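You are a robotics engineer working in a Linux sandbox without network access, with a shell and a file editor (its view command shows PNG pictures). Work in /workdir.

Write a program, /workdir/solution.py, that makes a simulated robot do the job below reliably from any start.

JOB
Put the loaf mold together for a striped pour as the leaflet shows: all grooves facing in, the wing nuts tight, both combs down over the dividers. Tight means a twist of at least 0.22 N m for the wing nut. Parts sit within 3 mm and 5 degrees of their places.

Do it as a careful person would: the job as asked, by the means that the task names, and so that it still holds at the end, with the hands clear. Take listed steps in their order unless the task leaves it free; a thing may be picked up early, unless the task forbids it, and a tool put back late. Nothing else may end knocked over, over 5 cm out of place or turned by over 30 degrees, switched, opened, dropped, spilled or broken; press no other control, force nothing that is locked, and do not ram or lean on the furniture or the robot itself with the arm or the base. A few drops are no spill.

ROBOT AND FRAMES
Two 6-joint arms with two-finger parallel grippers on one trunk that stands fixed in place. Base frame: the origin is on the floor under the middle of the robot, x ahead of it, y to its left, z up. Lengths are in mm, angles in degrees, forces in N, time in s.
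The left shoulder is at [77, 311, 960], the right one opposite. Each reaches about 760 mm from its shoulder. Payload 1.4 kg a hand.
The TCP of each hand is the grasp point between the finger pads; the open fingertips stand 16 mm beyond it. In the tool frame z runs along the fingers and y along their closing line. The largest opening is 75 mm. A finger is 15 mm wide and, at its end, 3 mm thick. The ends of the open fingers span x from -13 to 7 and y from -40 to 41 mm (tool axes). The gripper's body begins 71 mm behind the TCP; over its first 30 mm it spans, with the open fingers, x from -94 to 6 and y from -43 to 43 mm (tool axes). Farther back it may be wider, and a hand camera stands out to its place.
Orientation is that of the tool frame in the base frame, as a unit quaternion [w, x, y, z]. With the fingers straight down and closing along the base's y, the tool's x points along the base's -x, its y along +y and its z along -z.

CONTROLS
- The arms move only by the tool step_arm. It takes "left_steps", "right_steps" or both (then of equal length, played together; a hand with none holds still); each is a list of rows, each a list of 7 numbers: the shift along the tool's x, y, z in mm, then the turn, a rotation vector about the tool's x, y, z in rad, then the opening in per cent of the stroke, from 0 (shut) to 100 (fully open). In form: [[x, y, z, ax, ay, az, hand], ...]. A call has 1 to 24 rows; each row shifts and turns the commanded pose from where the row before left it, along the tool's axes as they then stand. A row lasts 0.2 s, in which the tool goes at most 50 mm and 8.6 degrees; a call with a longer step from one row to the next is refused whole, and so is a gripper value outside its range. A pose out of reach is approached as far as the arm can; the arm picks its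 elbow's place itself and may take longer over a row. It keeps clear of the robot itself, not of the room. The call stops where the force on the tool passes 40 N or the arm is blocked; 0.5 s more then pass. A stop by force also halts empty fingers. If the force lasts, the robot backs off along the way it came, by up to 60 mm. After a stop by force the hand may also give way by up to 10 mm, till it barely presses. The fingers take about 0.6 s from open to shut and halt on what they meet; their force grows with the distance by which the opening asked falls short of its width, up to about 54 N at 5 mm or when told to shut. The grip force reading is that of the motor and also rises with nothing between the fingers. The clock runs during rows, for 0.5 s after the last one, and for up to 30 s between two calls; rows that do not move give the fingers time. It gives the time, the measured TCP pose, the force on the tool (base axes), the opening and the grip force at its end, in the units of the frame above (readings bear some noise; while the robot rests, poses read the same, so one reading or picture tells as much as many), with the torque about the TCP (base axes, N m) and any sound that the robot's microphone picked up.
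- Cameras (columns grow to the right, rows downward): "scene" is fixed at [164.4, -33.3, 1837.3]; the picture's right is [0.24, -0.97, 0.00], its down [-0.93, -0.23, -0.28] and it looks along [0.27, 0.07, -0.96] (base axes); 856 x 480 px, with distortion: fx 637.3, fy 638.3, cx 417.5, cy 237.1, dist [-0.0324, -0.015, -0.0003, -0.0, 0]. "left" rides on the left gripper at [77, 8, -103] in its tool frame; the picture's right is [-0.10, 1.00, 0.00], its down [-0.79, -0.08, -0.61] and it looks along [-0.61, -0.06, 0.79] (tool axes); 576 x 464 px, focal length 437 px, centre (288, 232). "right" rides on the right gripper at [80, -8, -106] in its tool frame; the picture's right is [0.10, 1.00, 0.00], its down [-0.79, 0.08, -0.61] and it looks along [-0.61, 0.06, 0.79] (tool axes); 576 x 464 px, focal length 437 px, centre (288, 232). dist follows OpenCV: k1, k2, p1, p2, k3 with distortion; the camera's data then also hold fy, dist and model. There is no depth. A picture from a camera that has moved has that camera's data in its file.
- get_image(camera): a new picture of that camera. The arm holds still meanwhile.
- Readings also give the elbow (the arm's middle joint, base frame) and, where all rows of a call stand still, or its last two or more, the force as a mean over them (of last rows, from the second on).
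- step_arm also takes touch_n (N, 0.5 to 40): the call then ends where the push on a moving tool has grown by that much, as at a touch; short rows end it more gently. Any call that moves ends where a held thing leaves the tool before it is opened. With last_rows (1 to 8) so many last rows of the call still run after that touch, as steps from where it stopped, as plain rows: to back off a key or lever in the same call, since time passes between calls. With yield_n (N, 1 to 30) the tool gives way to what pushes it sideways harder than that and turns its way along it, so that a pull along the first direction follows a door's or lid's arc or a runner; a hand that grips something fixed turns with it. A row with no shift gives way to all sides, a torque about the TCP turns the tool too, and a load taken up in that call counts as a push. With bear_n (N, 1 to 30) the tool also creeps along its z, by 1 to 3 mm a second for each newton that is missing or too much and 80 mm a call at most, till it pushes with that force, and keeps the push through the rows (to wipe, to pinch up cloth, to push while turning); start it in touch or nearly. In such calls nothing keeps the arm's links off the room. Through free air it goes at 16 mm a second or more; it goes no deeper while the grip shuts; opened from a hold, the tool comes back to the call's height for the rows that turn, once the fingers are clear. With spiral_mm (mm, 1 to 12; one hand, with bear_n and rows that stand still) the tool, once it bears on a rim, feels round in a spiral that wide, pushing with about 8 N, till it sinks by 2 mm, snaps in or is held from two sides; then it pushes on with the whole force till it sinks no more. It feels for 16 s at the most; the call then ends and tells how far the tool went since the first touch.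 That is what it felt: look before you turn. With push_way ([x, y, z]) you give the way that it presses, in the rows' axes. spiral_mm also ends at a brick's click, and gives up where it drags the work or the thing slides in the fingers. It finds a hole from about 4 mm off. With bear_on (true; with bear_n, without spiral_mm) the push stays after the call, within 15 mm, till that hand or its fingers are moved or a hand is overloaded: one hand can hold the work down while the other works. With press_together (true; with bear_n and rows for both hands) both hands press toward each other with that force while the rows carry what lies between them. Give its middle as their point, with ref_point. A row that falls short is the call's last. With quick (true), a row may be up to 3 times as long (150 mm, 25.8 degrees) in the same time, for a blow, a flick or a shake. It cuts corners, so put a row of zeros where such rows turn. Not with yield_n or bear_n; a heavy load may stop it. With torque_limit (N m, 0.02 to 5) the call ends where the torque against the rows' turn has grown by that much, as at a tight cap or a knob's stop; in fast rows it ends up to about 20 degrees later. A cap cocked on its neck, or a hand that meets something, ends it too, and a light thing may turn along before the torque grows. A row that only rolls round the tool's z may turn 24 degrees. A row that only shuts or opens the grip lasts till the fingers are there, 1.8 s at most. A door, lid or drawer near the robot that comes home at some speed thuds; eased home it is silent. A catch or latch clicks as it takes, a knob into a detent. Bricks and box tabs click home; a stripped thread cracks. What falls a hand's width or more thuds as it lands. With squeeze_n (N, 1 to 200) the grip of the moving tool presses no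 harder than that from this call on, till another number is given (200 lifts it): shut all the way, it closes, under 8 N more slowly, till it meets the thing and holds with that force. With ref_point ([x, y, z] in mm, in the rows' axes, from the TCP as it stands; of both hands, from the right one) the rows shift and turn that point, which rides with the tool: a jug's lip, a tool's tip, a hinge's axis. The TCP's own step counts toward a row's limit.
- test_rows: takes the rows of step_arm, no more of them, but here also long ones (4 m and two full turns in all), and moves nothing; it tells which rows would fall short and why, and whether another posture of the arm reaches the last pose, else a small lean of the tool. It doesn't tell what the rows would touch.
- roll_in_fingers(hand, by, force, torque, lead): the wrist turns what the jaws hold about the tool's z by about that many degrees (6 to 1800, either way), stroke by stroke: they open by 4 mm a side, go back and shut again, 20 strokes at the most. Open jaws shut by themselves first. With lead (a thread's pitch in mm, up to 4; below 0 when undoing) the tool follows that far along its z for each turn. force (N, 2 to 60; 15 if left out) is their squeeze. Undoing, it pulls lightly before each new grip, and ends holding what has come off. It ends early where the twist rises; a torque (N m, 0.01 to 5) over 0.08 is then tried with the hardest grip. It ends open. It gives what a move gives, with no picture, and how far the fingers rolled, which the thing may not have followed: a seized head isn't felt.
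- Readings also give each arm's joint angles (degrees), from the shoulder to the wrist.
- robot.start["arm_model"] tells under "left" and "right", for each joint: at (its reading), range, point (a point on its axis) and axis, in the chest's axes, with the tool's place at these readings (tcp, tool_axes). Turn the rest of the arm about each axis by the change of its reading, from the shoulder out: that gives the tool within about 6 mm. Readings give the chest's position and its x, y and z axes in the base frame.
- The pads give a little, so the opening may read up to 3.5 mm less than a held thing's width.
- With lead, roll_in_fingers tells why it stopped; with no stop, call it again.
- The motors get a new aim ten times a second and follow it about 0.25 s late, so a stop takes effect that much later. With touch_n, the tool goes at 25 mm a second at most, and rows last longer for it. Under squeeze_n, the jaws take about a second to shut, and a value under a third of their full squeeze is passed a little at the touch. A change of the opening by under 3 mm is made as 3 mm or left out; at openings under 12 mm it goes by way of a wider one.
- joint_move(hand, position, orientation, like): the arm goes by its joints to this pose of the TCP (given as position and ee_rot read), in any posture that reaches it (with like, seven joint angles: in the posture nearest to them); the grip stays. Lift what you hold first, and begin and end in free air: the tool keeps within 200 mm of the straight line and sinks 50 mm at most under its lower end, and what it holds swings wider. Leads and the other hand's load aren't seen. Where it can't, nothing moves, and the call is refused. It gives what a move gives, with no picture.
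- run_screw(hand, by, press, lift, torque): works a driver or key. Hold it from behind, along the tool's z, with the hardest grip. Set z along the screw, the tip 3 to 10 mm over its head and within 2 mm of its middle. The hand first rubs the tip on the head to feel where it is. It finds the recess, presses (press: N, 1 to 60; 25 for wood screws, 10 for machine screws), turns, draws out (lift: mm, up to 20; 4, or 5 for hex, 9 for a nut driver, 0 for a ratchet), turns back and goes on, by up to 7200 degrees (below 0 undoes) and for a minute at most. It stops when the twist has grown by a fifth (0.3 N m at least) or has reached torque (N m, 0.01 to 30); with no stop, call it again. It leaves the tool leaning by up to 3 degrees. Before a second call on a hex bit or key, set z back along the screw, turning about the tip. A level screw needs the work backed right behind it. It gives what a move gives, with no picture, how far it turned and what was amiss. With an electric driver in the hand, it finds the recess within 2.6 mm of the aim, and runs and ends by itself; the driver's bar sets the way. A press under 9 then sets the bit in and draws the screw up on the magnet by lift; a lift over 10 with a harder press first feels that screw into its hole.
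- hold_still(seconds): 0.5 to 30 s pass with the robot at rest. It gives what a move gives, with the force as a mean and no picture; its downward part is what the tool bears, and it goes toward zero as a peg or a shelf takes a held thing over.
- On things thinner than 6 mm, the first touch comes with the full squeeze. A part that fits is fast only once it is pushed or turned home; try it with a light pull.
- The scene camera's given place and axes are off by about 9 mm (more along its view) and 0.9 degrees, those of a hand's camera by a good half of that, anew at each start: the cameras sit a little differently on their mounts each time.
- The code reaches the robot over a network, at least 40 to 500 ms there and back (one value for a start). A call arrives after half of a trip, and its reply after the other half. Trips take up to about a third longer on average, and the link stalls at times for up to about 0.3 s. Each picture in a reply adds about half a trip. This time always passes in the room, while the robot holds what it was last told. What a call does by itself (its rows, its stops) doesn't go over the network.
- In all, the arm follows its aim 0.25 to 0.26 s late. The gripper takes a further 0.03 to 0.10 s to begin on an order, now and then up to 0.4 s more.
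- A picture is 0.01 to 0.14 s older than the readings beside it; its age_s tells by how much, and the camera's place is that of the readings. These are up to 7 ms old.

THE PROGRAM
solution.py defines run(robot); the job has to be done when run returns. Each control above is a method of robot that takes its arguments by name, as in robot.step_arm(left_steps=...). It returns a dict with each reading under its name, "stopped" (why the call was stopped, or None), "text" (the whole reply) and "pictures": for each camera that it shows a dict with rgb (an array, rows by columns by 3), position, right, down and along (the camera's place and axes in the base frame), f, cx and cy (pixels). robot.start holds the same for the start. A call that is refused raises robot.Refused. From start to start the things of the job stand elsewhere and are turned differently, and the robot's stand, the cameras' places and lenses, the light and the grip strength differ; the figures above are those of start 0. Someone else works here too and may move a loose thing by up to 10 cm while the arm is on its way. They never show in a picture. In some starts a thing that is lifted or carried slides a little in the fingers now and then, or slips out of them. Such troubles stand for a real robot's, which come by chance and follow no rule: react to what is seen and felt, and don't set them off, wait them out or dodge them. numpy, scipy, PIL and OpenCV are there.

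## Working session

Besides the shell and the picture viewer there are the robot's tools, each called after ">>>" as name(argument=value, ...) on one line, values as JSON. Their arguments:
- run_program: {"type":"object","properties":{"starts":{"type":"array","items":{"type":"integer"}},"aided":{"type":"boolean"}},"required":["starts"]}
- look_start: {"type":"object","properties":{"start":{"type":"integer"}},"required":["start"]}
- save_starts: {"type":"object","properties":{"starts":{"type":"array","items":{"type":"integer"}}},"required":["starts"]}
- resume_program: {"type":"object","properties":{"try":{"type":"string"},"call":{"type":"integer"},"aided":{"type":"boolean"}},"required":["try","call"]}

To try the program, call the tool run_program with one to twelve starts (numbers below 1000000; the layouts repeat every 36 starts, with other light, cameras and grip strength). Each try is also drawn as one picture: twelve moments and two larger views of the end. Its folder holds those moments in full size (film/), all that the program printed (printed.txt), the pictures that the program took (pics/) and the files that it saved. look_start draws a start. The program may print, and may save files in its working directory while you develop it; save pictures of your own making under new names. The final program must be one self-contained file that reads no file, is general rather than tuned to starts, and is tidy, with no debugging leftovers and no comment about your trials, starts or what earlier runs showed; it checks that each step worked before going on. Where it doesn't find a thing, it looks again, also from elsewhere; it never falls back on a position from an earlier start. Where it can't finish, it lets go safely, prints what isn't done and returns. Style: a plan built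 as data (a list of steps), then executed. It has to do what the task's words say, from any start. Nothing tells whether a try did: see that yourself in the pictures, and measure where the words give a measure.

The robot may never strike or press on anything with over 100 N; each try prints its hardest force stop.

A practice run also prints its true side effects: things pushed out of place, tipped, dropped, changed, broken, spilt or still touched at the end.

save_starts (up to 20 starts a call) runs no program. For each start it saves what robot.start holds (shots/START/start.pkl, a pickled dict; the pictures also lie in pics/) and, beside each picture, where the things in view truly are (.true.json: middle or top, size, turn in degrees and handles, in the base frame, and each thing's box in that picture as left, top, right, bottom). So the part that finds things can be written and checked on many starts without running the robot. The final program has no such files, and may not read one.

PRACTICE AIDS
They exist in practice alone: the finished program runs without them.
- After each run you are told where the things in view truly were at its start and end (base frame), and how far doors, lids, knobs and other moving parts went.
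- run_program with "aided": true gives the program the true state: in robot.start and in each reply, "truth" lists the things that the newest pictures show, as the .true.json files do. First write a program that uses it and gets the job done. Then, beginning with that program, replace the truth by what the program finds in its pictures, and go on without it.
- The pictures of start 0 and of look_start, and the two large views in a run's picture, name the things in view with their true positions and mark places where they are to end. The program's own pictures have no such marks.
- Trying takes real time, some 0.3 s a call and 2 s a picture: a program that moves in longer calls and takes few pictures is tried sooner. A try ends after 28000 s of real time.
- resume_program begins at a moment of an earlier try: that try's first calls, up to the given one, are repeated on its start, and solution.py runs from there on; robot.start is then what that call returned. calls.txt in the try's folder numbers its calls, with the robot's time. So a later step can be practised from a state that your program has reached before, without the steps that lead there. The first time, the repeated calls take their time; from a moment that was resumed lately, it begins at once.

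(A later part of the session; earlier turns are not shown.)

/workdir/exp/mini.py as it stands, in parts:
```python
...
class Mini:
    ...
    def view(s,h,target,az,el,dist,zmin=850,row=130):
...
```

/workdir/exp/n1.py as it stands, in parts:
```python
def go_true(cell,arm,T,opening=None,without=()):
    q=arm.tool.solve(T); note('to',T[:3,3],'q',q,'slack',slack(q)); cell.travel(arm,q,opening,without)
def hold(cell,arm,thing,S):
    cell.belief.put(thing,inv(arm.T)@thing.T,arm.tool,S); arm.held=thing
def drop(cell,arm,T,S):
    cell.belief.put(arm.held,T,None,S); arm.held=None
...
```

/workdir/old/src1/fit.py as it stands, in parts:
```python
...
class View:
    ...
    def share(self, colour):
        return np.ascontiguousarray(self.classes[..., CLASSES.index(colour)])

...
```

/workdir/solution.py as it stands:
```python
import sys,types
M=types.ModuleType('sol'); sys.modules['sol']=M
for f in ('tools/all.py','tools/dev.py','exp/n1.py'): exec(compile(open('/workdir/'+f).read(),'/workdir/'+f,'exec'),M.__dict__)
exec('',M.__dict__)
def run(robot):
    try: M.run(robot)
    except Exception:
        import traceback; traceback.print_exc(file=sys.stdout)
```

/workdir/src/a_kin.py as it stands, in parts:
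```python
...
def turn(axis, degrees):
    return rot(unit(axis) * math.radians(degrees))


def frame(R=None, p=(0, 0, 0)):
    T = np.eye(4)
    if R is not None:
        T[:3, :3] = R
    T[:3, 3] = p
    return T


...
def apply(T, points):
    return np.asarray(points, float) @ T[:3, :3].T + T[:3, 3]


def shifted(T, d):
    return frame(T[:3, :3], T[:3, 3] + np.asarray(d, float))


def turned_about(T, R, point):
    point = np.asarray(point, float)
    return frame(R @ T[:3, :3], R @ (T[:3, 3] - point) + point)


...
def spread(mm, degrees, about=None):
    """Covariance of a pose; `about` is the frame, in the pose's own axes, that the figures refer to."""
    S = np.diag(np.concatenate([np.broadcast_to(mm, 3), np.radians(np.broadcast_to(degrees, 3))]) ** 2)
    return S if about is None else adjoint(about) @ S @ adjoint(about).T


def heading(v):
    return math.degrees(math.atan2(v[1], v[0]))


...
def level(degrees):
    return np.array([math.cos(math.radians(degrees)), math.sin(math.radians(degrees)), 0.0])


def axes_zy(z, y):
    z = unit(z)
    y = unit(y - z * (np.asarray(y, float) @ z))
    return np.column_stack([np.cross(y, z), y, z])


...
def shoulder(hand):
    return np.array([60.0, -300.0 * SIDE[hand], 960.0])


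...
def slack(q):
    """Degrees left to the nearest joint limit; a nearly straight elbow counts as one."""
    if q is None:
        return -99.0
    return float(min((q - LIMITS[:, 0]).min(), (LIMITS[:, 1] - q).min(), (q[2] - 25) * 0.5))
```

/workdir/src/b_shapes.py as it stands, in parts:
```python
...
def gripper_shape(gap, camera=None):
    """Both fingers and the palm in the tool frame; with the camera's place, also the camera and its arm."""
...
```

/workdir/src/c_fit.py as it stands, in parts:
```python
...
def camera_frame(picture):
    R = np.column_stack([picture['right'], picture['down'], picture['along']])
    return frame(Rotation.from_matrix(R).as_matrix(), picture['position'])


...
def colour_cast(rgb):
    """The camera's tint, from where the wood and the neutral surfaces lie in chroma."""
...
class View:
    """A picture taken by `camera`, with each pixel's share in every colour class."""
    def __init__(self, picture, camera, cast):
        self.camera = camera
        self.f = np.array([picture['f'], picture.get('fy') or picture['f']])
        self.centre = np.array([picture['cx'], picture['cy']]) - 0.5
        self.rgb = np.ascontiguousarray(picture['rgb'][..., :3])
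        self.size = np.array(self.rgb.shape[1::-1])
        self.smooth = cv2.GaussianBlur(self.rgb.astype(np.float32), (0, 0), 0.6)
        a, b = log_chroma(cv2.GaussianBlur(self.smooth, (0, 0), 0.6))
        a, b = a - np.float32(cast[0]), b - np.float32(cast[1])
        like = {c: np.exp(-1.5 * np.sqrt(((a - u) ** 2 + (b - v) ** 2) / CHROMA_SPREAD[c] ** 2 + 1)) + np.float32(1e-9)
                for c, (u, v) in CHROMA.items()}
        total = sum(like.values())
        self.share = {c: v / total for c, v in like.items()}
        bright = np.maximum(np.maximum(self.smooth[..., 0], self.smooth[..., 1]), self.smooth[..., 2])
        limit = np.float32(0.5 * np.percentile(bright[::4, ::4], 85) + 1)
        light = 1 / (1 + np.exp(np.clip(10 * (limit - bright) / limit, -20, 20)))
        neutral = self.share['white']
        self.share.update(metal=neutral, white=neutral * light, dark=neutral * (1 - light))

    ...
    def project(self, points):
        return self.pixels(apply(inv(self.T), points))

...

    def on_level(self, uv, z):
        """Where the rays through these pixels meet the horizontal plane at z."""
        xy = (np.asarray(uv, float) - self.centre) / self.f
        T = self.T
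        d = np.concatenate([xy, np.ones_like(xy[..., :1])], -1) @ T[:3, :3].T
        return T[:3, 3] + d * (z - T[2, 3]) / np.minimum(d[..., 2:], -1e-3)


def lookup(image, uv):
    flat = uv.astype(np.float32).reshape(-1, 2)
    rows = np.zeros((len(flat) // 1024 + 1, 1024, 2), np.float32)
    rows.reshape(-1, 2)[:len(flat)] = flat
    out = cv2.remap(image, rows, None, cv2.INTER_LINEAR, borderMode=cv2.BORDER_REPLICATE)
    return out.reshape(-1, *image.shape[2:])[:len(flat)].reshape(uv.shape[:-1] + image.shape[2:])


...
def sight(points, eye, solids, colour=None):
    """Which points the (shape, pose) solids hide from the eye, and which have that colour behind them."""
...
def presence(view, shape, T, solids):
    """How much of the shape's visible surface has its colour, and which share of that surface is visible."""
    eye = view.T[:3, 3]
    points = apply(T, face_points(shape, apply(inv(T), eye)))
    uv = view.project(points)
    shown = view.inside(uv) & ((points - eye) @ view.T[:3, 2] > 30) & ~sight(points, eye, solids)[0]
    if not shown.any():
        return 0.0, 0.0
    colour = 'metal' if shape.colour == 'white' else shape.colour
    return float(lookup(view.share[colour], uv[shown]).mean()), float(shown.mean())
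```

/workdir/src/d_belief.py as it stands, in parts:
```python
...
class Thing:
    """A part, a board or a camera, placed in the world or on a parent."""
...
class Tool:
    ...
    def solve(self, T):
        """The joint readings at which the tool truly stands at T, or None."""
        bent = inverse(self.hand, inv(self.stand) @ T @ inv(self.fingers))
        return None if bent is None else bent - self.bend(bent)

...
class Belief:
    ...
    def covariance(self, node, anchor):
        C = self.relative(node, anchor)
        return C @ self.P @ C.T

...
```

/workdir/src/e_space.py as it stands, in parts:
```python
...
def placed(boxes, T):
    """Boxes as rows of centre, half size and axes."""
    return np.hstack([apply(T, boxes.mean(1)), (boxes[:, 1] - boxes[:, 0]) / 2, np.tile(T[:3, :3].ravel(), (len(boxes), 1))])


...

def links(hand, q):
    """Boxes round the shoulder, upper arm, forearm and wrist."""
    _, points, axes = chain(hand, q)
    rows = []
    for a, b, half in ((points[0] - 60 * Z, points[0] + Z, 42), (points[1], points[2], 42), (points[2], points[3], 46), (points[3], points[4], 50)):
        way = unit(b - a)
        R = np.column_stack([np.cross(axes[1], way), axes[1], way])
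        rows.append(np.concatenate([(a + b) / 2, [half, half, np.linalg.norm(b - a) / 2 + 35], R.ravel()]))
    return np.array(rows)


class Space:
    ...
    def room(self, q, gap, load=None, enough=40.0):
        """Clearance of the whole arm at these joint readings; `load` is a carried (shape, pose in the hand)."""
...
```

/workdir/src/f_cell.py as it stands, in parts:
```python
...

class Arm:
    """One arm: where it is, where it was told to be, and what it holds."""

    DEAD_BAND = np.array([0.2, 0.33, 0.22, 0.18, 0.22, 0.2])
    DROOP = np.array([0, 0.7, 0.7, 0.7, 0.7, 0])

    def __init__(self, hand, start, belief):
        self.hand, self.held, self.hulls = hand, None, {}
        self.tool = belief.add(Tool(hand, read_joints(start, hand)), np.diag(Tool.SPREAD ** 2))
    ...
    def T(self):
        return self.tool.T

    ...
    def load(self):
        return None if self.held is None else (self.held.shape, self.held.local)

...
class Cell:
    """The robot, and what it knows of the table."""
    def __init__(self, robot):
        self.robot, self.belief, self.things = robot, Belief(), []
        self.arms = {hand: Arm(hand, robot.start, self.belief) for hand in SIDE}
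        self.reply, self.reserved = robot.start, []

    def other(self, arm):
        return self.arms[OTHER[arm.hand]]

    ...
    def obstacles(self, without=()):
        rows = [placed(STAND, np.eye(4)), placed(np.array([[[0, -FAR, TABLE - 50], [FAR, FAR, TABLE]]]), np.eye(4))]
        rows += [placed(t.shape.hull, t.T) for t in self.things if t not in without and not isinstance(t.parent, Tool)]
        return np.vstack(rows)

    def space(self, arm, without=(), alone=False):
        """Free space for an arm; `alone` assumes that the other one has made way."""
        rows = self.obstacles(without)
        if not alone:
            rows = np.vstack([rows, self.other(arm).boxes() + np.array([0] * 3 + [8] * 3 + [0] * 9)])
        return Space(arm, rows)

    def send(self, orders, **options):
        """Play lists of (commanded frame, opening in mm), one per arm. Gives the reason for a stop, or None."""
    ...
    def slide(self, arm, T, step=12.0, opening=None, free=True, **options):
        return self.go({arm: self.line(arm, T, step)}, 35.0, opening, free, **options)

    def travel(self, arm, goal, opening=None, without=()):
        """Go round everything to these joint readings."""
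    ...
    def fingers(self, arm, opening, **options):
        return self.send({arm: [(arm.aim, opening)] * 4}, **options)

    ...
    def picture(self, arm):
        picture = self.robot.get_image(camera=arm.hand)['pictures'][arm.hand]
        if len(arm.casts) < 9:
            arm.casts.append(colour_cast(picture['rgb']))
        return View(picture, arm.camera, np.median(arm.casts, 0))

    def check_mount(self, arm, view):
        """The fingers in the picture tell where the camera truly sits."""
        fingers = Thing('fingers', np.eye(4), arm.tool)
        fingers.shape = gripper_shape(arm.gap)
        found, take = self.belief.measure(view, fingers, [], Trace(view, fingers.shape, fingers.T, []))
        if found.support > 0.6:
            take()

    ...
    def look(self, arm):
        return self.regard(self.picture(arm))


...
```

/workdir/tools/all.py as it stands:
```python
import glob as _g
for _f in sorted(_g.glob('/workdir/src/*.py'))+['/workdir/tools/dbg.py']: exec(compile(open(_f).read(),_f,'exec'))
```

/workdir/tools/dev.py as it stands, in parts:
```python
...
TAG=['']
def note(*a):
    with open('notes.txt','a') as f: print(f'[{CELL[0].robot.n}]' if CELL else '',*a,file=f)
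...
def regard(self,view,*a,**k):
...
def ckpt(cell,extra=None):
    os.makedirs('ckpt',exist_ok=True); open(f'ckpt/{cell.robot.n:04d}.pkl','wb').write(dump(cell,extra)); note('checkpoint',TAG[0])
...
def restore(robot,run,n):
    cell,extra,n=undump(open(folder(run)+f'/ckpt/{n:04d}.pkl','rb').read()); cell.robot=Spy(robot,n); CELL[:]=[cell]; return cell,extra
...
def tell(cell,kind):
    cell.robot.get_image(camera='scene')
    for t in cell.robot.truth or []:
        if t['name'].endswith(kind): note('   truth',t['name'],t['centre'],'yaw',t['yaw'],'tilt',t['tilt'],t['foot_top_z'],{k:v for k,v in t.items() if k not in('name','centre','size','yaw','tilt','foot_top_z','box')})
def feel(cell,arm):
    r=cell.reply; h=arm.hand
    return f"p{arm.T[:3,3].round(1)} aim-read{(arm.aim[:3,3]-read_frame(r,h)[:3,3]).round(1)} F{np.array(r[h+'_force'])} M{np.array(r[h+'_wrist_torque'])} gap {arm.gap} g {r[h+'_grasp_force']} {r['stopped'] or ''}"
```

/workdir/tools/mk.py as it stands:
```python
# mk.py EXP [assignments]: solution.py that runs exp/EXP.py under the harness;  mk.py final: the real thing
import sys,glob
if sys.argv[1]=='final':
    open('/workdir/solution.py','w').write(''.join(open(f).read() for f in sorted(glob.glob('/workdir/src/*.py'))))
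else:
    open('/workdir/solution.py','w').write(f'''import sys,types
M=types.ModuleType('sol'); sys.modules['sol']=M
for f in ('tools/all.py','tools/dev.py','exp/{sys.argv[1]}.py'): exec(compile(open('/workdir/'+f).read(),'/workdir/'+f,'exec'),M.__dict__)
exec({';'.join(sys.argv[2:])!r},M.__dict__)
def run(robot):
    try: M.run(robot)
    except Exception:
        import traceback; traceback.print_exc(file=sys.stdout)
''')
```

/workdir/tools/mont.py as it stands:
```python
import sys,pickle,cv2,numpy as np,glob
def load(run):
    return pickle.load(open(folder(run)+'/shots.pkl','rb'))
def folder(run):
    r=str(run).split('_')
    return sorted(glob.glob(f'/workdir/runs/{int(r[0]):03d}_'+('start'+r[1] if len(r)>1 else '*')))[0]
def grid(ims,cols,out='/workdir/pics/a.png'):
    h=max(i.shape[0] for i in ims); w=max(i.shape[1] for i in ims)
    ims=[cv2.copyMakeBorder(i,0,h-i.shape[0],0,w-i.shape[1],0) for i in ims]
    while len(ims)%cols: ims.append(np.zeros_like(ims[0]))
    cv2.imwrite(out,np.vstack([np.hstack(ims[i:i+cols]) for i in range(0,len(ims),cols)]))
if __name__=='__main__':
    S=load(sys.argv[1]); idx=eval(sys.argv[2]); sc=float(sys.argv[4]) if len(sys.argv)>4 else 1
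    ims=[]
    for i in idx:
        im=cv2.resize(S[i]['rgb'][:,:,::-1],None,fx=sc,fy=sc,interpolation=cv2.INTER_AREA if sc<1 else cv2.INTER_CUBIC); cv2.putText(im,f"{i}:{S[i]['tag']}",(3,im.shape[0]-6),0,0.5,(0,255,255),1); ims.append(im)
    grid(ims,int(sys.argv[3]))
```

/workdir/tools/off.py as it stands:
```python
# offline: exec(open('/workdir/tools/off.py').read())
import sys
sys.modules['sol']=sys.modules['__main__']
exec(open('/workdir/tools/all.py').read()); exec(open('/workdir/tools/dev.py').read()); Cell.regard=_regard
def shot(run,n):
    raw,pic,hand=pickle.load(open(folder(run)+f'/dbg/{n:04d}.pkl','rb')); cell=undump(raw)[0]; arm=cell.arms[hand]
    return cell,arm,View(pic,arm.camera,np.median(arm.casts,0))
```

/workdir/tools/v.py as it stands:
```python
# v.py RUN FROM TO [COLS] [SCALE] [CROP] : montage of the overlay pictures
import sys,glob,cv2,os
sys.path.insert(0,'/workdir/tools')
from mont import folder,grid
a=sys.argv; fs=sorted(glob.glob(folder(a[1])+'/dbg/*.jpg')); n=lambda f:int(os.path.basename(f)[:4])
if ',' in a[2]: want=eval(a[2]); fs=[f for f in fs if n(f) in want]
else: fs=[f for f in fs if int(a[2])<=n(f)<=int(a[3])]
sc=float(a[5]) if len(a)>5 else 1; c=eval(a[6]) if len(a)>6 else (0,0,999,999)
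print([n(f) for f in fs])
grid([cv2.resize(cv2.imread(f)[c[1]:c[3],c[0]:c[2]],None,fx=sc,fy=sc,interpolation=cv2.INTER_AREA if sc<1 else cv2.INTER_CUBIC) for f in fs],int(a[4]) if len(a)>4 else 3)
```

```bash
cd /workdir; python - <<'E'
import re
def sub(f,a,b):
    s=open(f).read(); assert s.count(a)==1,(f,a,s.count(a)); open(f,'w').write(s.replace(a,b))
sub('src/c_fit.py',"""        self.rgb = np.ascontiguousarray(picture['rgb'][..., :3])
""","""        self.rgb = np.ascontiguousarray(picture['rgb'][..., :3])
        if picture.get('dist') is not None:
            lens = np.array([[self.f[0], 0, self.centre[0]], [0, self.f[1], self.centre[1]], [0, 0, 1]])
            self.rgb = cv2.undistort(self.rgb, lens, np.array(picture['dist'], float))
""")
sub('src/c_fit.py',"""    def on_level(""","""    def shows(self, points):
        return self.inside(self.project(points)) & ((points - self.T[:3, 3]) @ self.T[:3, 2] > 30)

    def on_level(""")
sub('src/c_fit.py',"""    uv = view.project(points)
    shown = view.inside(uv) & ((points - eye) @ view.T[:3, 2] > 30) & ~sight(points, eye, solids)[0]
""","""    uv = view.project(points)
    shown = view.shows(points) & ~sight(points, eye, solids)[0]
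""")
sub('src/e_space.py',"""def links(hand, q):""",'''class Table:
    """The table top, found as the rectangle that holds the most wood. Walls stand behind it and to its right."""

    SIZE, CELL, LOW = np.array([700, 1260]), 5, np.array([100, -820])

    def __init__(self):
        x, y = np.meshgrid(np.arange(self.LOW[0], 1140, self.CELL), np.arange(self.LOW[1], 900, self.CELL), indexing='ij')
        self.points = np.stack([x, y, np.full(x.shape, TABLE)], -1)
        self.wood, self.near, self.right = np.zeros(x.shape, np.float32), None, None

    def add(self, view, weight):
        self.wood += weight * (lookup(view.share['wood'], view.project(self.points)) - 0.4) * view.shows(self.points)
        total = cv2.integral(self.wood)
        a, b = self.SIZE // self.CELL
        inside = total[a:, b:] - total[:-a, b:] - total[a:, :-b] + total[:-a, :-b]
        self.near, self.right = self.LOW + self.CELL * (np.array(np.unravel_index(inside.argmax(), inside.shape)) - 0.5)

    def inset(self, points):
        """How far points lie inside the table's edges."""
        p = np.asarray(points)[..., :2] - [self.near, self.right]
        return np.minimum(p, self.SIZE - p).min(-1)

    def boxes(self):
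        far, left = np.array([self.near, self.right]) + self.SIZE
        return placed(np.array([[[self.near - 30, self.right, TABLE - 60], [far, left + 30, TABLE]],
                                [[-FAR, self.right - 300, 0], [far, self.right + 5, 2000]],
                                [[far, self.right, 0], [far + 300, left, 2000]],
                                [[0, left + 130, 0], [far, left + 400, 2000]]]), np.eye(4))


def links(hand, q):''')
sub('src/f_cell.py',"""        self.reply, self.reserved = robot.start, []
""","""        self.reply, self.reserved, self.table = robot.start, [], Table()
        self.table.add(scene_view(robot.start['pictures']['scene']), 1.0)
""")
sub('src/f_cell.py',"""placed(np.array([[[0, -FAR, TABLE - 50], [FAR, FAR, TABLE]]]), np.eye(4))]""","""self.table.boxes()]""")
sub('src/f_cell.py',"""class Arm:""","""def scene_view(picture):
    return View(picture, Thing('camera', camera_frame(picture)), colour_cast(picture['rgb']))


class Arm:""")
E
python - <<'E'
exec(open('/workdir/tools/off.py').read())
for s in range(36):
    class R: start=pickle.load(open(f'/workdir/shots/{s}/start.pkl','rb'))
    c=Cell(R); t=c.table; print((s,float(t.near),float(t.right)),end=' ')
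E
```

```text
(0, 277.5, -557.5) (1, 242.5, -692.5) (2, 187.5, -362.5) (3, 277.5, -642.5) (4, 307.5, -597.5) (5, 267.5, -492.5) (6, 202.5, -482.5) (7, 227.5, -607.5) (8, 162.5, -672.5) (9, 187.5, -557.5) (10, 327.5, -587.5) (11, 302.5, -527.5) (12, 207.5, -572.5) (13, 297.5, -627.5) (14, 342.5, -632.5) (15, 332.5, -662.5) (16, 272.5, -617.5) (17, 177.5, -612.5) (18, 267.5, -682.5) (19, 272.5, -607.5) (20, 172.5, -362.5) (21, 337.5, -542.5) (22, 247.5, -642.5) (23, 322.5, -527.5) (24, 147.5, -497.5) (25, 182.5, -662.5) (26, 327.5, -652.5) (27, 177.5, -562.5) (28, 287.5, -657.5) (29, 202.5, -627.5) (30, 187.5, -587.5) (31, 297.5, -552.5) (32, 207.5, -682.5) (33, 307.5, -557.5) (34, 207.5, -562.5) (35, 352.5, -582.5) 
```

```bash
cd /workdir; python - <<'E'
s=open('exp/n1.py').read()
open('exp/nlib.py','w').write(s[:s.index('def run')])
E
cat > exp/n2.py <<'E'
exec(open('/workdir/exp/nlib.py').read())
def hub_grasp(nut,flip):
    return nut.T@frame(axes_zy(-Z,flip*Y),[0,0,15.5])
def run(robot):
    cell,_=restore(robot,8,17); R=cell.arms['right']; L=cell.arms['left']; nut=R.held
    cell.table=Table(); cell.table.near,cell.table.right=180,-640
    TAG[0]='stand'; best=[]
    sp=cell.space(R)
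    spot=[330,-485]
    for yaw in range(0,360,15):
        for tip in (15,20,25):
            N=frame(turn(Z,yaw)@turn(X,tip),[*spot,TABLE+7.5*abs(math.sin(math.radians(tip)))+.5]); T=N@inv(nut.local); q=R.tool.solve(T)
            if slack(q)>5: best.append((sp.room(q,50),slack(q),-T[2,2],yaw,tip))
    best.sort(reverse=True); note(np.array(best[:8]))
    _,_,_,yaw,tip=max(best,key=lambda b:min(b[0],6)*5+min(b[1],20)+10*b[2])
    N=frame(turn(Z,yaw)@turn(X,tip),[*spot,TABLE+7.5*abs(math.sin(math.radians(tip)))+.5]); T=N@inv(nut.local)
    go_true(cell,R,shifted(T,30*Z)); cell.look(R); note(feel(cell,R)); cell.slide(R,N@inv(nut.local),free=False); note(feel(cell,R)); cell.look(R)
    cell.fingers(R,50); drop(cell,R,frame(turn(Z,yaw),[*N[:2,3],TABLE]),spread([4,4,.5],[1,1,10])); cell.look(R)
    cell.slide(R,shifted(R.T,50*Z)); cell.look(R); tell(cell,'nut'); note('nut',nut.T[:3,3],nut.T[:3,0],nut.T[:3,2]); ckpt(cell)
    TAG[0]='hub'
    fl=max(BOTH,key=lambda f:slack(R.tool.solve(hub_grasp(nut,f))))
    go_true(cell,R,shifted(hub_grasp(nut,fl),30*Z),32); cell.look(R)
    cell.slide(R,shifted(hub_grasp(nut,fl),6*Z)); cell.look(R)
    G=hub_grasp(nut,fl); cell.slide(R,G,free=False); cell.look(R); note(feel(cell,R),'miss',dT(G,R.T))
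    cell.fingers(R,0,squeeze_n=30); note(feel(cell,R)); hold(cell,R,nut,spread(1.5,5)); cell.look(R)
    cell.slide(R,shifted(R.T,60*Z)); cell.look(R); note('in hand',nut.local[:3,3],nut.local[:3,0],nut.local[:3,2]); 
    base=cell.all('base')[0]
    studs=[apply(base.T,[i*STUD_X,j*STUD_Y,STUD_TOP]) for i in BOTH for j in BOTH]; k=int(np.argmin([s[0]+s[1] for s in studs]))
    local=apply(inv(base.T),studs[k]); note(studs[k])
    for yaw in range(0,360,15): 
        T=frame(turn(Z,yaw),studs[k]+10*Z)@inv(nut.local); note(yaw,R.tool.solve(T))
    ckpt(cell,local)
E
python tools/mk.py n2
```

```text
(no output)
```

>>> resume_program(try="008_start8", call=17, aided=true)

```text
start 8: the program ran to its end; ended at 32 s after 19 calls; force stops 0; side effects: mo nut is still touched; picture: runs/009_start8/film.png
truly, at the start (base frame, mm): mold base middle [439.0, 12.0, 789.0], turned -83.0 degrees; long wall middle [384.0, 439.0, 780.0], turned -164.0 degrees; grooved end plate middle [449.0, 256.0, 783.0], turned -87.0 degrees; long wall middle [381.0, 326.0, 783.0], turned 3.0 degrees; grooved end plate middle [320.0, 250.0, 783.0], turned -87.0 degrees; divider middle [420.0, -210.0, 790.0], turned 0.0 degrees; divider middle [420.0, -250.0, 790.0], turned 0.0 degrees; divider middle [420.0, -290.0, 790.0], turned 0.0 degrees; spacer comb middle [435.0, -347.0, 767.0], turned -90.0 degrees; spacer comb middle [434.0, -392.0, 767.0], turned -90.0 degrees; wing nut middle [272.0, -79.0, 747.0], turned 137.0 degrees; wing nut middle [205.0, -440.0, 747.0], turned -155.0 degrees; wing nut middle [215.0, -221.0, 747.0], turned 67.0 degrees; wing nut middle [309.0, -484.0, 747.0], turned 174.0 degrees; mold wall board middle [382.0, 298.0, 750.0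], turned -87.0 degrees; mold divider board middle [395.0, -307.0, 754.0], turned -90.0 degrees
truly, at the end (base frame, mm): mold base middle [439.0, 12.0, 789.0], turned -83.0 degrees; long wall middle [384.0, 439.0, 780.0], turned -164.0 degrees; grooved end plate middle [449.0, 256.0, 783.0], turned -87.0 degrees; long wall middle [381.0, 326.0, 783.0], turned 3.0 degrees; grooved end plate middle [320.0, 250.0, 783.0], turned -87.0 degrees; divider middle [420.0, -210.0, 790.0], turned 0.0 degrees; divider middle [420.0, -250.0, 790.0], turned 0.0 degrees; divider middle [420.0, -290.0, 790.0], turned 0.0 degrees; spacer comb middle [435.0, -347.0, 767.0], turned -90.0 degrees; spacer comb middle [434.0, -392.0, 767.0], turned -90.0 degrees; wing nut middle [272.0, -79.0, 747.0], turned 137.0 degrees; wing nut middle [205.0, -440.0, 747.0], turned -155.0 degrees; wing nut middle [215.0, -221.0, 747.0], turned 67.0 degrees; wing nut middle [330.0, -489.0, 807.0], turned 104.0 degrees; mold divider board middle [395.0, -307.0, 754.0], turned -90.0 degrees; mold wall board middle [382.0, 298.0, 750.0], turned -87.0 degrees
```

```bash
cd /workdir; cat runs/009*/notes.txt; cat runs/009*/looks.txt; python tools/v.py 9 3 99 4 1 '(100,60,480,340)'
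```

```text
[17] [[  6.74  11.08   0.82 105.    25.  ]
 [ -0.12   8.68   0.82 270.    25.  ]
 [ -1.5   13.     0.77 105.    20.  ]
 [ -4.49  17.57   0.82 285.    25.  ]
 [ -8.09  29.68   0.82 120.    25.  ]
 [ -9.13   9.16   0.82   0.    25.  ]
 [ -9.49  10.83   0.77 285.    20.  ]
 [ -9.59  10.57   0.77   0.    20.  ]]
[17] to [ 329.72 -486.17  794.13] q [-57.29  27.47 135.46  11.35  55.6  106.99] slack 11.012722423157172
[19] p[ 328.1 -481.1  794.5] aim-read[-0.7 -0.2 -2. ] F[ 1.4 -0.6  0.1] M[-0.02  0.01  0.03] gap 34.3 g 15.9 
[20] p[ 331.2 -488.5  766.3] aim-read[-1.2  0.7 -2.7] F[-0.1 -0.1  0.8] M[-0.01  0.02 -0.01] gap 34.3 g 15.9 
[26]    truth wing nut [272.0, -79.0, 747.0] yaw 137.0 tilt 90 [740.0, 755.0] {}
[26]    truth wing nut [205.0, -440.0, 747.0] yaw -155.0 tilt 90 [740.0, 755.0] {}
[26]    truth wing nut [215.0, -221.0, 747.0] yaw 67.0 tilt 90 [740.0, 755.0] {}
[26]    truth wing nut [329.0, -488.0, 749.0] yaw 104.0 tilt 0 [740.0, 759.0] {}
[26] nut [ 329.53 -487.51  740.26] [-0.25  0.97 -0.  ] [0.01 0.   1.  ]
[26] checkpoint stand
[26] to [ 329.63 -487.47  785.76] q [-39.3   34.48 106.38  41.43  89.94  38.26] slack 40.69084956216537
[32] p[ 330.6 -488.5  756.3] aim-read[-1.7  2.5 -2.5] F[ 0.8 -1.3  3.3] M[-0.03  0.06  0.01] gap 32.3 g 0.2  miss [-1.08  0.59 -0.45  0.01  0.12  0.1 ]
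[33] p[ 330.1 -487.9  756.2] aim-read[-1.2  1.9 -2.5] F[0.2 0.5 1.4] M[ 0.01 -0.03 -0.02] gap 13.9 g 29.6 
[36] in hand [ 0.53 -0.01 16.32] [1. 0. 0.] [ 0.   -0.01 -1.  ]
[36] [387.96 -72.85 838.  ]
[36] 0 [  38.03   25.67  100.62   55.62   89.26 -140.34]
[36] 15 [  36.36   24.53  102.31   55.05   89.15 -157.01]
[36] 30 [  34.48   24.06  103.02   54.84   89.04 -173.88]
[36] 45 [ 32.57  24.29 102.69  55.    88.94 169.2 ]
[36] 60 [ 30.8   25.21 101.34  55.5   88.86 152.44]
[36] 75 [ 29.34  26.75  99.07  56.35  88.8  135.97]
[36] 90 [ 28.29  28.76  96.02  57.5   88.78 119.92]
[36] 105 [ 27.7   31.12  92.37  58.91  88.78 104.33]
[36] 120 [27.58 33.66 88.34 60.51 88.8  89.21]
[36] 135 [27.9  36.23 84.17 62.2  88.85 74.53]
[36] 150 [28.6  38.66 80.14 63.87 88.92 60.24]
[36] 165 [29.62 40.81 76.51 65.4  89.   46.25]
[36] 180 [30.88 42.52 73.58 66.64 89.09 32.51]
[36] 195 [32.3  43.66 71.6  67.49 89.18 18.94]
[36] 210 [33.82 44.14 70.76 67.83 89.27  5.45]
[36] 225 [35.35 43.91 71.15 67.62 89.35 -8.02]
[36] 240 [ 36.81  42.98  72.74  66.9   89.42 -21.55]
[36] 255 [ 38.14  41.45  75.36  65.73  89.48 -35.22]
[36] 270 [ 39.26  39.44  78.77  64.24  89.52 -49.1 ]
[36] 285 [ 40.1   37.08  82.69  62.57  89.53 -63.27]
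[36] 300 [ 40.57  34.54  86.83  60.86  89.53 -77.8 ]
[36] 315 [ 40.63  31.97  90.94  59.21  89.5  -92.74]
[36] 330 [  40.22   29.54   94.76   57.74   89.44 -108.15]
[36] 345 [  39.34   27.39   98.05   56.53   89.36 -124.02]
[36] checkpoint hub
19 stand nut13:0.79/93/0 boa15:0.94/86/2 com9:0.85/26/1
21 stand nut13:0.77/93/0 boa15:0.71/89/0
23 stand boa15:0.77/78/0 nut13:0.88/79/2
25 stand boa15:0.89/72/3 nut13:0.94/58/8 com9:0.89/38/1
28 hub nut13:0.75/74/0 boa15:0.94/31/1
30 hub nut13:0.77/87/3 boa15:0.94/35/1
32 hub nut13:0.80/90/2 boa15:0.76/34/0
34 hub boa15:0.94/33/4 nut13:0.76/76/0
36 hub nut13:0.81/75/0 boa15:1.00/26/0
[19, 21, 23, 25, 28, 30, 32, 34, 36]
```

View /workdir/pics/a.png

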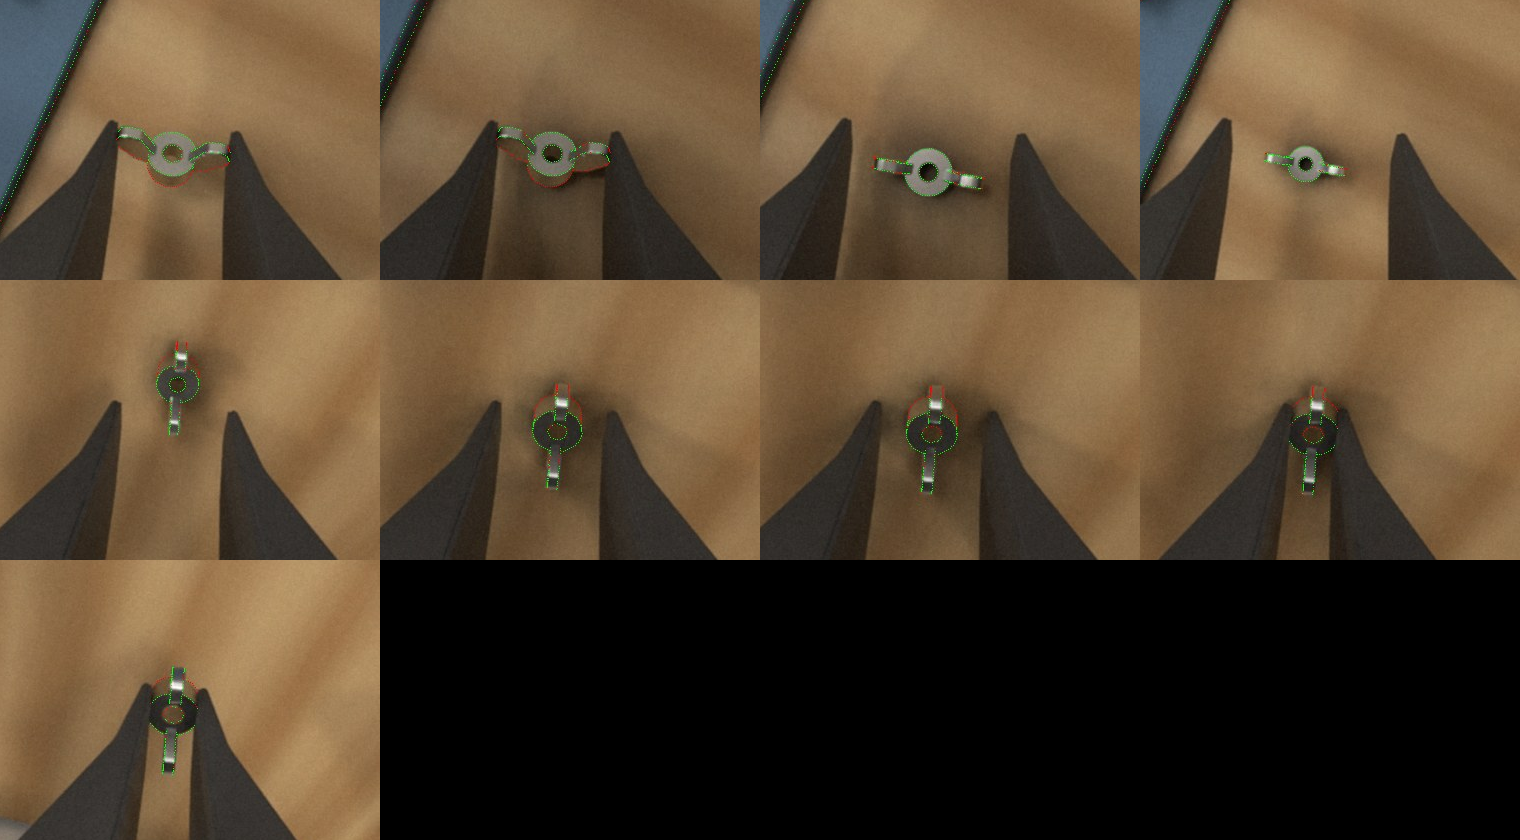

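```bash
cd /workdir; cat >> exp/nlib.py <<'E'
def watch(cell,arm,P,az,el,d):
    sp=cell.space(arm); best=None
    eye=P+d*(level(az)*math.cos(math.radians(el))+Z*math.sin(math.radians(el)))
    for r in range(0,360,15):
        C=frame(axes_zy(P-eye,Z)@turn(Z,r)@turn(X,-12),eye); q=arm.tool.solve(C@inv(arm.camera.local))
        if slack(q)>3:
            sc=min(sp.room(q,75),25)+.3*min(slack(q),20)
            if best is None or sc>best[0]: best=(sc,q)
    note('watch',best); cell.travel(arm,best[1])
def rel(cell,a,b,T):
    S=cell.belief.covariance(a,b); return f"rel {dT(b.T@T,a.T)} sd {np.sqrt(np.diag(S))*[1,1,1,57,57,57]}"
E
cat > exp/n3.py <<'E'
exec(open('/workdir/exp/nlib.py').read())
def run(robot):
    cell,local=restore(robot,9,36); R=cell.arms['right']; L=cell.arms['left']; nut=R.held; base=cell.all('base')[0]
    N=lambda yaw,h: frame(turn(Z,yaw),apply(base.T,local)+h*Z)
    def st(): return f"nut-stud {(nut.T[:3,3]-apply(base.T,local)).round(2)} yaw {heading(nut.T[:3,0]):.0f} ax {nut.T[:2,2]*57} sd {np.sqrt(np.diag(cell.belief.covariance(nut,base)))[:3]} "
    TAG[0]='hover'
    go_true(cell,R,N(315,40)@inv(nut.local)); cell.look(R); note(st())
    cell.slide(R,N(315,10)@inv(nut.local)); cell.look(R); note(st())
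    cell.slide(R,N(315,3)@inv(nut.local)); cell.look(R); note(st())
    watch(cell,L,apply(base.T,local),125,25,230); v=cell.picture(L); cell.check_mount(L,v); cell.regard(v); note('obs',st())
    for k in range(4):
        cell.slide(R,N(315,2)@inv(nut.local)); cell.look(R); cell.look(L); note(st())
        if np.linalg.norm((nut.T[:3,3]-apply(base.T,local))[:2])<.5: break
    ckpt(cell,local)
    TAG[0]='down'
    for k in range(8):
        cell.send({R:[(shifted(R.aim,-1.5*Z),0)]*1+[(shifted(R.aim,-1.5*Z),0)]*2}); cell.look(L); note(st(),feel(cell,R))
    ckpt(cell,local)
    TAG[0]='turn'
    for k in range(7):
        P=apply(R.aim,nut.local[:3,3]); A=R.aim
        cell.send({R:[(turned_about(A,turn(Z,-7.5*(j+1)),P),0) for j in range(4)]}); cell.look(L); note(st(),feel(cell,R))
    tell(cell,'nut'); ckpt(cell,local)
E
python tools/mk.py n3
```

```text
(no output)
```

>>> resume_program(try="009_start8", call=36, aided=true)

```text
start 8: the program ran to its end; ended at 41 s after 7 calls; force stops 0; side effects: mo nut is still touched; picture: runs/010_start8/film.png
truly, at the start (base frame, mm): mold base middle [439.0, 12.0, 789.0], turned -83.0 degrees; long wall middle [384.0, 439.0, 780.0], turned -164.0 degrees; grooved end plate middle [449.0, 256.0, 783.0], turned -87.0 degrees; long wall middle [381.0, 326.0, 783.0], turned 3.0 degrees; grooved end plate middle [320.0, 250.0, 783.0], turned -87.0 degrees; divider middle [420.0, -210.0, 790.0], turned 0.0 degrees; divider middle [420.0, -250.0, 790.0], turned 0.0 degrees; divider middle [420.0, -290.0, 790.0], turned 0.0 degrees; spacer comb middle [435.0, -347.0, 767.0], turned -90.0 degrees; spacer comb middle [434.0, -392.0, 767.0], turned -90.0 degrees; wing nut middle [272.0,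 -79.0, 747.0], turned 137.0 degrees; wing nut middle [205.0, -440.0, 747.0], turned -155.0 degrees; wing nut middle [215.0, -221.0, 747.0], turned 67.0 degrees; wing nut middle [309.0, -484.0, 747.0], turned 174.0 degrees; mold wall board middle [382.0, 298.0, 750.0], turned -87.0 degrees; mold divider board middle [395.0, -307.0, 754.0], turned -90.0 degrees
truly, at the end (base frame, mm): mold base middle [439.0, 12.0, 789.0], turned -83.0 degrees; long wall middle [384.0, 439.0, 780.0], turned -164.0 degrees; grooved end plate middle [449.0, 256.0, 783.0], turned -87.0 degrees; long wall middle [381.0, 326.0, 783.0], turned 3.0 degrees; grooved end plate middle [320.0, 250.0, 783.0], turned -87.0 degrees; divider middle [420.0, -210.0, 790.0], turned 0.0 degrees; divider middle [420.0, -250.0, 790.0], turned 0.0 degrees; divider middle [420.0, -290.0, 790.0], turned 0.0 degrees; spacer comb middle [435.0, -347.0, 767.0], turned -90.0 degrees; spacer comb middle [434.0, -392.0, 767.0], turned -90.0 degrees; wing nut middle [272.0, -79.0, 747.0], turned 137.0 degrees; wing nut middle [205.0, -440.0, 747.0], turned -155.0 degrees; wing nut middle [215.0, -221.0, 747.0], turned 67.0 degrees; wing nut middle [388.0, -73.0, 853.0], turned -45.0 degrees; mold divider board middle [395.0, -307.0, 754.0], turned -90.0 degrees; mold wall board middle [382.0, 298.0, 750.0], turned -87.0 degrees
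Traceback (most recent call last):
  File "solution.py", line 6, in run
    try: M.run(robot)
         ~~~~~^^^^^^^
  File "/workdir/exp/n3.py", line 10, in run
    watch(cell,L,apply(base.T,local),125,25,230); v=cell.picture(L); cell.check_mount(L,v); cell.regard(v); note('obs',st())
    ~~~~~^^^^^^^^^^^^^^^^^^^^^^^^^^^^^^^^^^^^^^^
  File "<string>", line 22, in watch
  File "/workdir/src/f_cell.py", line 160, in travel
    raise Trouble(f'no way for the {arm.hand} arm')
sol.Trouble: no way for the left arm
```

```bash
cd /workdir; cat runs/010*/notes.txt; head -12 runs/010*/looks.txt; python tools/v.py 10 3 99 6 1 '(150,40,430,300)'
```

```text
[36] to [387.45 -72.59 894.32] q [ 40.6   30.14  86.69  65.3   89.5  -92.77] slack 22.703328553007907
[39] nut-stud [-0.73  0.75 37.32] yaw -46 ax [0.21 0.58] sd [0.76 0.33 0.92] 
[41] nut-stud [-0.3  -1.19  9.16] yaw -45 ax [-0.06  0.07] sd [0.58 0.23 0.78] 
[43] nut-stud [-0.21 -0.16  4.43] yaw -45 ax [0.  0.1] sd [0.52 0.19 0.69] 
[43] watch (-1.5503248461057113, array([ 21.19,  45.77, 141.5 , -77.15,  32.54, 114.32]))
39 hover nut13:0.71/75/1 bas0:0.98/132/3 nut10:0.80/42/1 boa15:1.00/32/3 boa14:0.93/29/0
41 hover nut13:0.72/75/1 bas0:0.97/146/6 nut10:0.80/45/0 boa15:0.99/22/0 boa14:0.86/21/0
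43 hover bas0:0.98/146/3 nut13:0.72/75/1 nut10:0.82/46/0 boa14:0.88/19/0 boa15:1.00/18/0
[39, 41, 43]
```

View /workdir/pics/a.png

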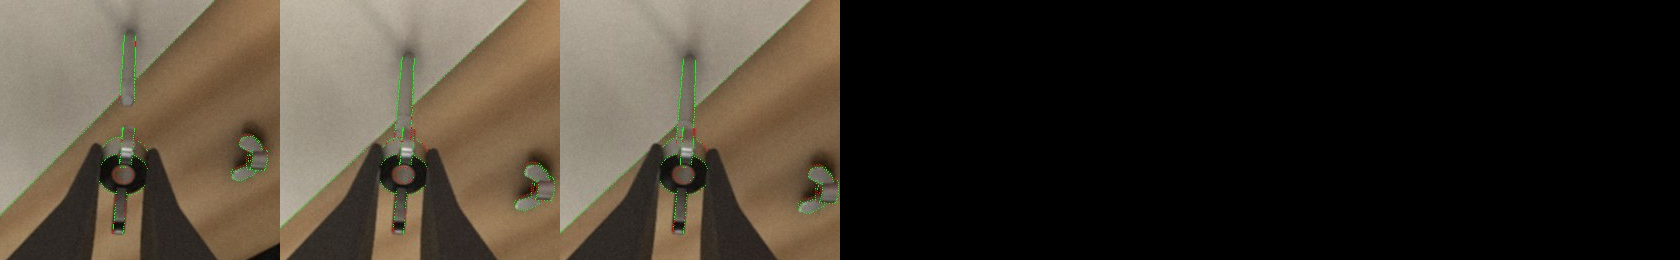

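```bash
cd /workdir; cat >> exp/nlib.py <<'E'
def viewpoints(cell,arm,P,count=40,distance=(150,330),rise=(15,75),seed=0):
    rng=np.random.default_rng(seed); space=cell.space(arm); out=[]; mount=inv(arm.camera.local)
    solids=[(gripper_shape(cell.other(arm).gap),cell.other(arm).T)]
    home=heading(shoulder(arm.hand)-P)
    for _ in range(count*60):
        el=math.radians(rng.uniform(*rise)); way=level(home+rng.normal(0,60))*math.cos(el)+Z*math.sin(el)
        C=frame(axes_zy(-way,X)@turn(Z,rng.uniform(0,360))@turn(X,-rng.uniform(3,14)),P+way*rng.uniform(*distance))
        q=arm.tool.solve(C@mount)
        if slack(q)>5 and space.room(q,STROKE,None,26)>25:
            out.append((q,C))
            if len(out)==count: break
    return out
def watch(cell,arm,P):
    c=viewpoints(cell,arm,P)
    o=cell.other(arm); solids=[(gripper_shape(o.gap),o.T)]
    pts=P+np.array([[0,0,0],[0,0,6],[0,0,-5.]])
    sc=[np.linalg.norm(C[:3,3]-P)+200*abs(C[2,2])+300*sight(pts,C[:3,3],solids)[0].mean() for q,C in c]
    for k in np.argsort(sc):
        try: cell.travel(arm,c[k][0],STROKE); note('watch',len(c),c[k][0],c[k][1][:3,3]-P); return
        except Trouble as e: note(e)
E
sed -i 's/watch(cell,L,apply(base.T,local),125,25,230)/watch(cell,L,apply(base.T,local))/' exp/n3.py
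```

```text
(no output)
```

>>> resume_program(try="009_start8", call=36, aided=true)

```text
start 8: the program ran to its end; ended at 71 s after 52 calls; force stops 0; side effects: mo nut is still touched; picture: runs/011_start8/film.png
truly, at the start (base frame, mm): mold base middle [439.0, 12.0, 789.0], turned -83.0 degrees; long wall middle [384.0, 439.0, 780.0], turned -164.0 degrees; grooved end plate middle [449.0, 256.0, 783.0], turned -87.0 degrees; long wall middle [381.0, 326.0, 783.0], turned 3.0 degrees; grooved end plate middle [320.0, 250.0, 783.0], turned -87.0 degrees; divider middle [420.0, -210.0, 790.0], turned 0.0 degrees; divider middle [420.0, -250.0, 790.0], turned 0.0 degrees; divider middle [420.0, -290.0, 790.0], turned 0.0 degrees; spacer comb middle [435.0, -347.0, 767.0], turned -90.0 degrees; spacer comb middle [434.0, -392.0, 767.0], turned -90.0 degrees; wing nut middle [272.0, -79.0, 747.0], turned 137.0 degrees; wing nut middle [205.0, -440.0, 747.0], turned -155.0 degrees; wing nut middle [215.0, -221.0, 747.0], turned 67.0 degrees; wing nut middle [309.0, -484.0, 747.0], turned 174.0 degrees; mold wall board middle [382.0, 298.0, 750.0], turned -87.0 degrees; mold divider board middle [395.0, -307.0, 754.0], turned -90.0 degrees
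truly, at the end (base frame, mm): mold base middle [438.0, 12.0, 789.0], turned -83.0 degrees; long wall middle [384.0, 439.0, 780.0], turned -164.0 degrees; long wall middle [381.0, 326.0, 783.0], turned 3.0 degrees; grooved end plate middle [320.0, 250.0, 783.0], turned -87.0 degrees; divider middle [420.0, -210.0, 790.0], turned 0.0 degrees; divider middle [420.0, -250.0, 790.0], turned 0.0 degrees; divider middle [420.0, -290.0, 790.0], turned 0.0 degrees; spacer comb middle [435.0, -347.0, 767.0], turned -90.0 degrees; spacer comb middle [434.0, -392.0, 767.0], turned -90.0 degrees; wing nut middle [272.0, -79.0, 747.0], turned 137.0 degrees; wing nut middle [205.0, -440.0, 747.0], turned -155.0 degrees; wing nut middle [215.0, -221.0, 747.0], turned 67.0 degrees; wing nut middle [386.0, -73.0, 846.0], turned 85.0 degrees; mold divider board middle [395.0, -307.0, 754.0], turned -90.0 degrees; mold wall board middle [382.0, 298.0, 750.0], turned -87.0 degrees; loaf mold leaflet middle [688.0, -31.0, 873.0], turned -100.0 degrees
```

```bash
cd /workdir; cat runs/011*/notes.txt; head -8 runs/011*/looks.txt; python tools/v.py 11 44 99 8 1 '(190,70,400,270)'
```

```text
[36] to [387.45 -72.59 894.32] q [ 40.6   30.14  86.69  65.3   89.5  -92.77] slack 22.703328553007907
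[39] nut-stud [-0.49  0.18 37.92] yaw -46 ax [0.17 0.41] sd [0.75 0.33 0.9 ] 
[41] nut-stud [-0.39  0.51  9.6 ] yaw -45 ax [-0.18  0.4 ] sd [0.58 0.23 0.77] 
[43] nut-stud [-0.07 -0.98  3.31] yaw -45 ax [ 0.05 -0.08] sd [0.51 0.2  0.69] 
[44] watch 8 [ 24.1    3.63 127.09  17.67  51.84 -23.13] [-100.88  276.17   85.09]
[45] obs nut-stud [ 0.45 -1.4   4.23] yaw -45 ax [-0.27  0.31] sd [0.44 0.22 0.49] 
[48] nut-stud [ 0.   -1.37  1.04] yaw -45 ax [-0.11  0.69] sd [0.38 0.16 0.41] 
[51] nut-stud [ 0.09 -0.92 -0.2 ] yaw -45 ax [0.1 0. ] sd [0.36 0.16 0.39] 
[54] nut-stud [1.42 0.48 1.96] yaw -45 ax [-0.1  -0.13] sd [0.36 0.16 0.4 ] 
[57] nut-stud [ 1.18 -0.15  1.9 ] yaw -45 ax [-0.19  0.07] sd [0.33 0.15 0.35] 
[57] checkpoint hover
[59] nut-stud [-0.37 -0.81 -1.05] yaw -45 ax [-0.06  0.16] sd [0.42 0.72 0.55]  p[387.7 -72.3 853. ] aim-read[-0.5  0.4  2.9] F[ 1.6 -0.3  0.3] M[-0.08  0.13 -0.03] gap 13.3 g 25.4 
[61] nut-stud [ 0.29 -0.39 -0.69] yaw -45 ax [-0.27  0.01] sd [0.43 0.4  0.44]  p[388.1 -71.9 853.3] aim-read[-0.5  0.4  1.5] F[1.1 0.6 0.4] M[-0.04  0.16 -0.04] gap 13.3 g 26.0 
[63] nut-stud [ 0.24 -0.35 -0.8 ] yaw -45 ax [-0.23  0.01] sd [0.43 0.34 0.4 ]  p[388.  -71.9 853.2] aim-read[-0.5  0.3  0. ] F[ 0.9 -0.4  1. ] M[-0.04  0.15 -0.03] gap 13.3 g 25.7 
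[65] nut-stud [ 0.39 -0.54 -0.78] yaw -45 ax [-0.24  0.02] sd [0.46 0.36 0.41]  p[388.1 -72.  853.2] aim-read[-0.6  0.5 -1.5] F[1.2 1.1 1.1] M[-0.05  0.13 -0.05] gap 13.3 g 26.2 
[67] nut-stud [ 0.49 -0.52 -0.85] yaw -45 ax [-0.29 -0.07] sd [0.5  0.51 0.5 ]  p[388.1 -72.1 853.1] aim-read[-0.7  0.5 -2.9] F[0.4 0.2 2.9] M[-0.04  0.09 -0.05] gap 13.3 g 26.0 
[69] nut-stud [ 0.52 -0.23 -0.86] yaw -45 ax [-0.44 -0.19] sd [0.53 0.42 0.45]  p[388.  -71.8 853.1] aim-read[-0.5  0.4 -4.3] F[1.  1.  2.8] M[-0.07  0.14 -0.06] gap 13.3 g 26.1 
[71] nut-stud [ 0.64 -0.33 -0.94] yaw -45 ax [-0.45 -0.18] sd [0.54 0.43 0.46]  p[388.1 -71.9 853. ] aim-read[-0.6  0.5 -5.7] F[0.9 1.  3. ] M[-0.07  0.12 -0.05] gap 13.3 g 25.8 
[73] nut-stud [ 0.75 -0.33 -1.03] yaw -45 ax [-0.46 -0.17] sd [0.55 0.44 0.48]  p[388.2 -71.9 852.9] aim-read[-0.7  0.5 -7.1] F[-0.2  0.6  2.8] M[-0.04  0.1   0.  ] gap 13.3 g 26.1 
[73] checkpoint down
[75] nut-stud [-0.88 -2.68 -2.36] yaw -74 ax [-0.72 -0.66] sd [0.87 0.3  0.46]  p[386.9 -74.  851.6] aim-read[-0.2  1.2 -7.5] F[ 0.4 -0.2  1.9] M[-0.1   0.21  0.08] gap 13.4 g 26.0 
[77] nut-stud [-0.95 -2.3  -1.84] yaw -104 ax [-1.55 -1.8 ] sd [1.13 1.02 1.04]  p[387.1 -73.9 852.2] aim-read[ 0.5  0.6 -7.9] F[-0.5 -1.3  1.9] M[-0.05  0.19  0.02] gap 13.4 g 26.1 
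[79] nut-stud [-1.87 -1.95 -1.92] yaw -134 ax [-2.46 -2.39] sd [1.18 1.23 1.06]  p[386.4 -73.9 852.1] aim-read[ 1.  -0.6 -8.2] F[-0.9  0.7  3.5] M[-0.05  0.06  0.05] gap 13.3 g 25.1 
[81] nut-stud [ 0.99 -0.11 -1.63] yaw -165 ax [-4.13 -2.78] sd [0.42 1.29 0.49]  p[389.1 -72.7 852.5] aim-read[ 0.7 -1.9 -8.1] F[1.4 1.7 4.8] M[-0.21 -0.01  0.07] gap 13.3 g 26.2 
[83] nut-stud [ 2.12  0.72 -1.26] yaw 166 ax [-4.77 -2.02] sd [0.73 1.15 0.49]  p[390.1 -72.1 852.9] aim-read[ 0.  -2.7 -8. ] F[1.7 1.5 3.2] M[-0.19  0.14  0.05] gap 13.4 g 26.5 
[85] nut-stud [ 0.57  0.28 -2.19] yaw 136 ax [-5.12 -0.95] sd [1.11 0.67 0.48]  p[388.2 -72.7 851.9] aim-read[-1.  -3.3 -7.2] F[1.9 0.6 3.9] M[-0.18  0.17  0.07] gap 13.4 g 26.7 
[87] nut-stud [-1.38  0.23 -3.1 ] yaw 106 ax [-4.71  0.03] sd [1.19 0.3  0.54]  p[385.9 -72.8 851.1] aim-read[-1.4 -4.1 -6.2] F[0.8 0.2 4.5] M[-0.13  0.07  0.03] gap 13.4 g 27.6 
[88]    truth wing nut [272.0, -79.0, 747.0] yaw 137.0 tilt 90 [740.0, 755.0] {}
[88]    truth wing nut [205.0, -440.0, 747.0] yaw -155.0 tilt 90 [740.0, 755.0] {}
[88]    truth wing nut [215.0, -221.0, 747.0] yaw 67.0 tilt 90 [740.0, 755.0] {}
[88]    truth wing nut [386.0, -73.0, 846.0] yaw 85.0 tilt 0 [836.0, 855.0] {}
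[88] checkpoint turn
39 hover nut13:0.71/75/1 bas0:0.99/134/2 nut10:0.83/42/1 boa15:1.00/32/3 boa14:0.94/29/0
41 hover nut13:0.72/75/1 bas0:0.97/143/13 nut10:0.83/45/0 boa14:0.90/20/0 boa15:0.99/21/0
43 hover nut13:0.71/75/1 bas0:0.96/145/1 nut10:0.85/46/0 boa14:0.91/19/0 boa15:0.98/17/1
45 hover bas0:0.96/143/5 div5:1.00/101/0 boa15:0.99/100/1 div6:0.94/80/1 div7:1.00/68/0 nut12:0.85/28/2 nut11:0.74/20/0 nut13:0.84/12/4
47 hover bas0:0.96/144/1 nut13:0.79/76/1 nut10:0.79/46/1 boa15:0.98/17/0 boa14:0.88/17/0
48 hover bas0:0.95/144/4 div5:0.99/110/1 boa15:0.99/100/1 div6:0.88/74/0 div7:1.00/68/1 nut12:0.83/28/0 nut11:0.81/20/0 nut13:0.87/11/1
50 hover bas0:0.95/144/3 nut13:0.48/76/4! nut10:0.78/47/0 boa14:0.91/18/0 boa15:1.00/13/0
51 hover bas0:0.97/144/1 div5:0.98/112/0 boa15:1.00/100/0 div6:0.83/74/1 div7:1.00/68/0 nut12:0.84/28/0 nut11:0.80/20/0 nut13:0.56/11/0
[45, 47, 48, 50, 51, 53, 54, 56, 57, 59, 61, 63, 65, 67, 69, 71, 73, 75, 77, 79, 81, 83, 85, 87]
```

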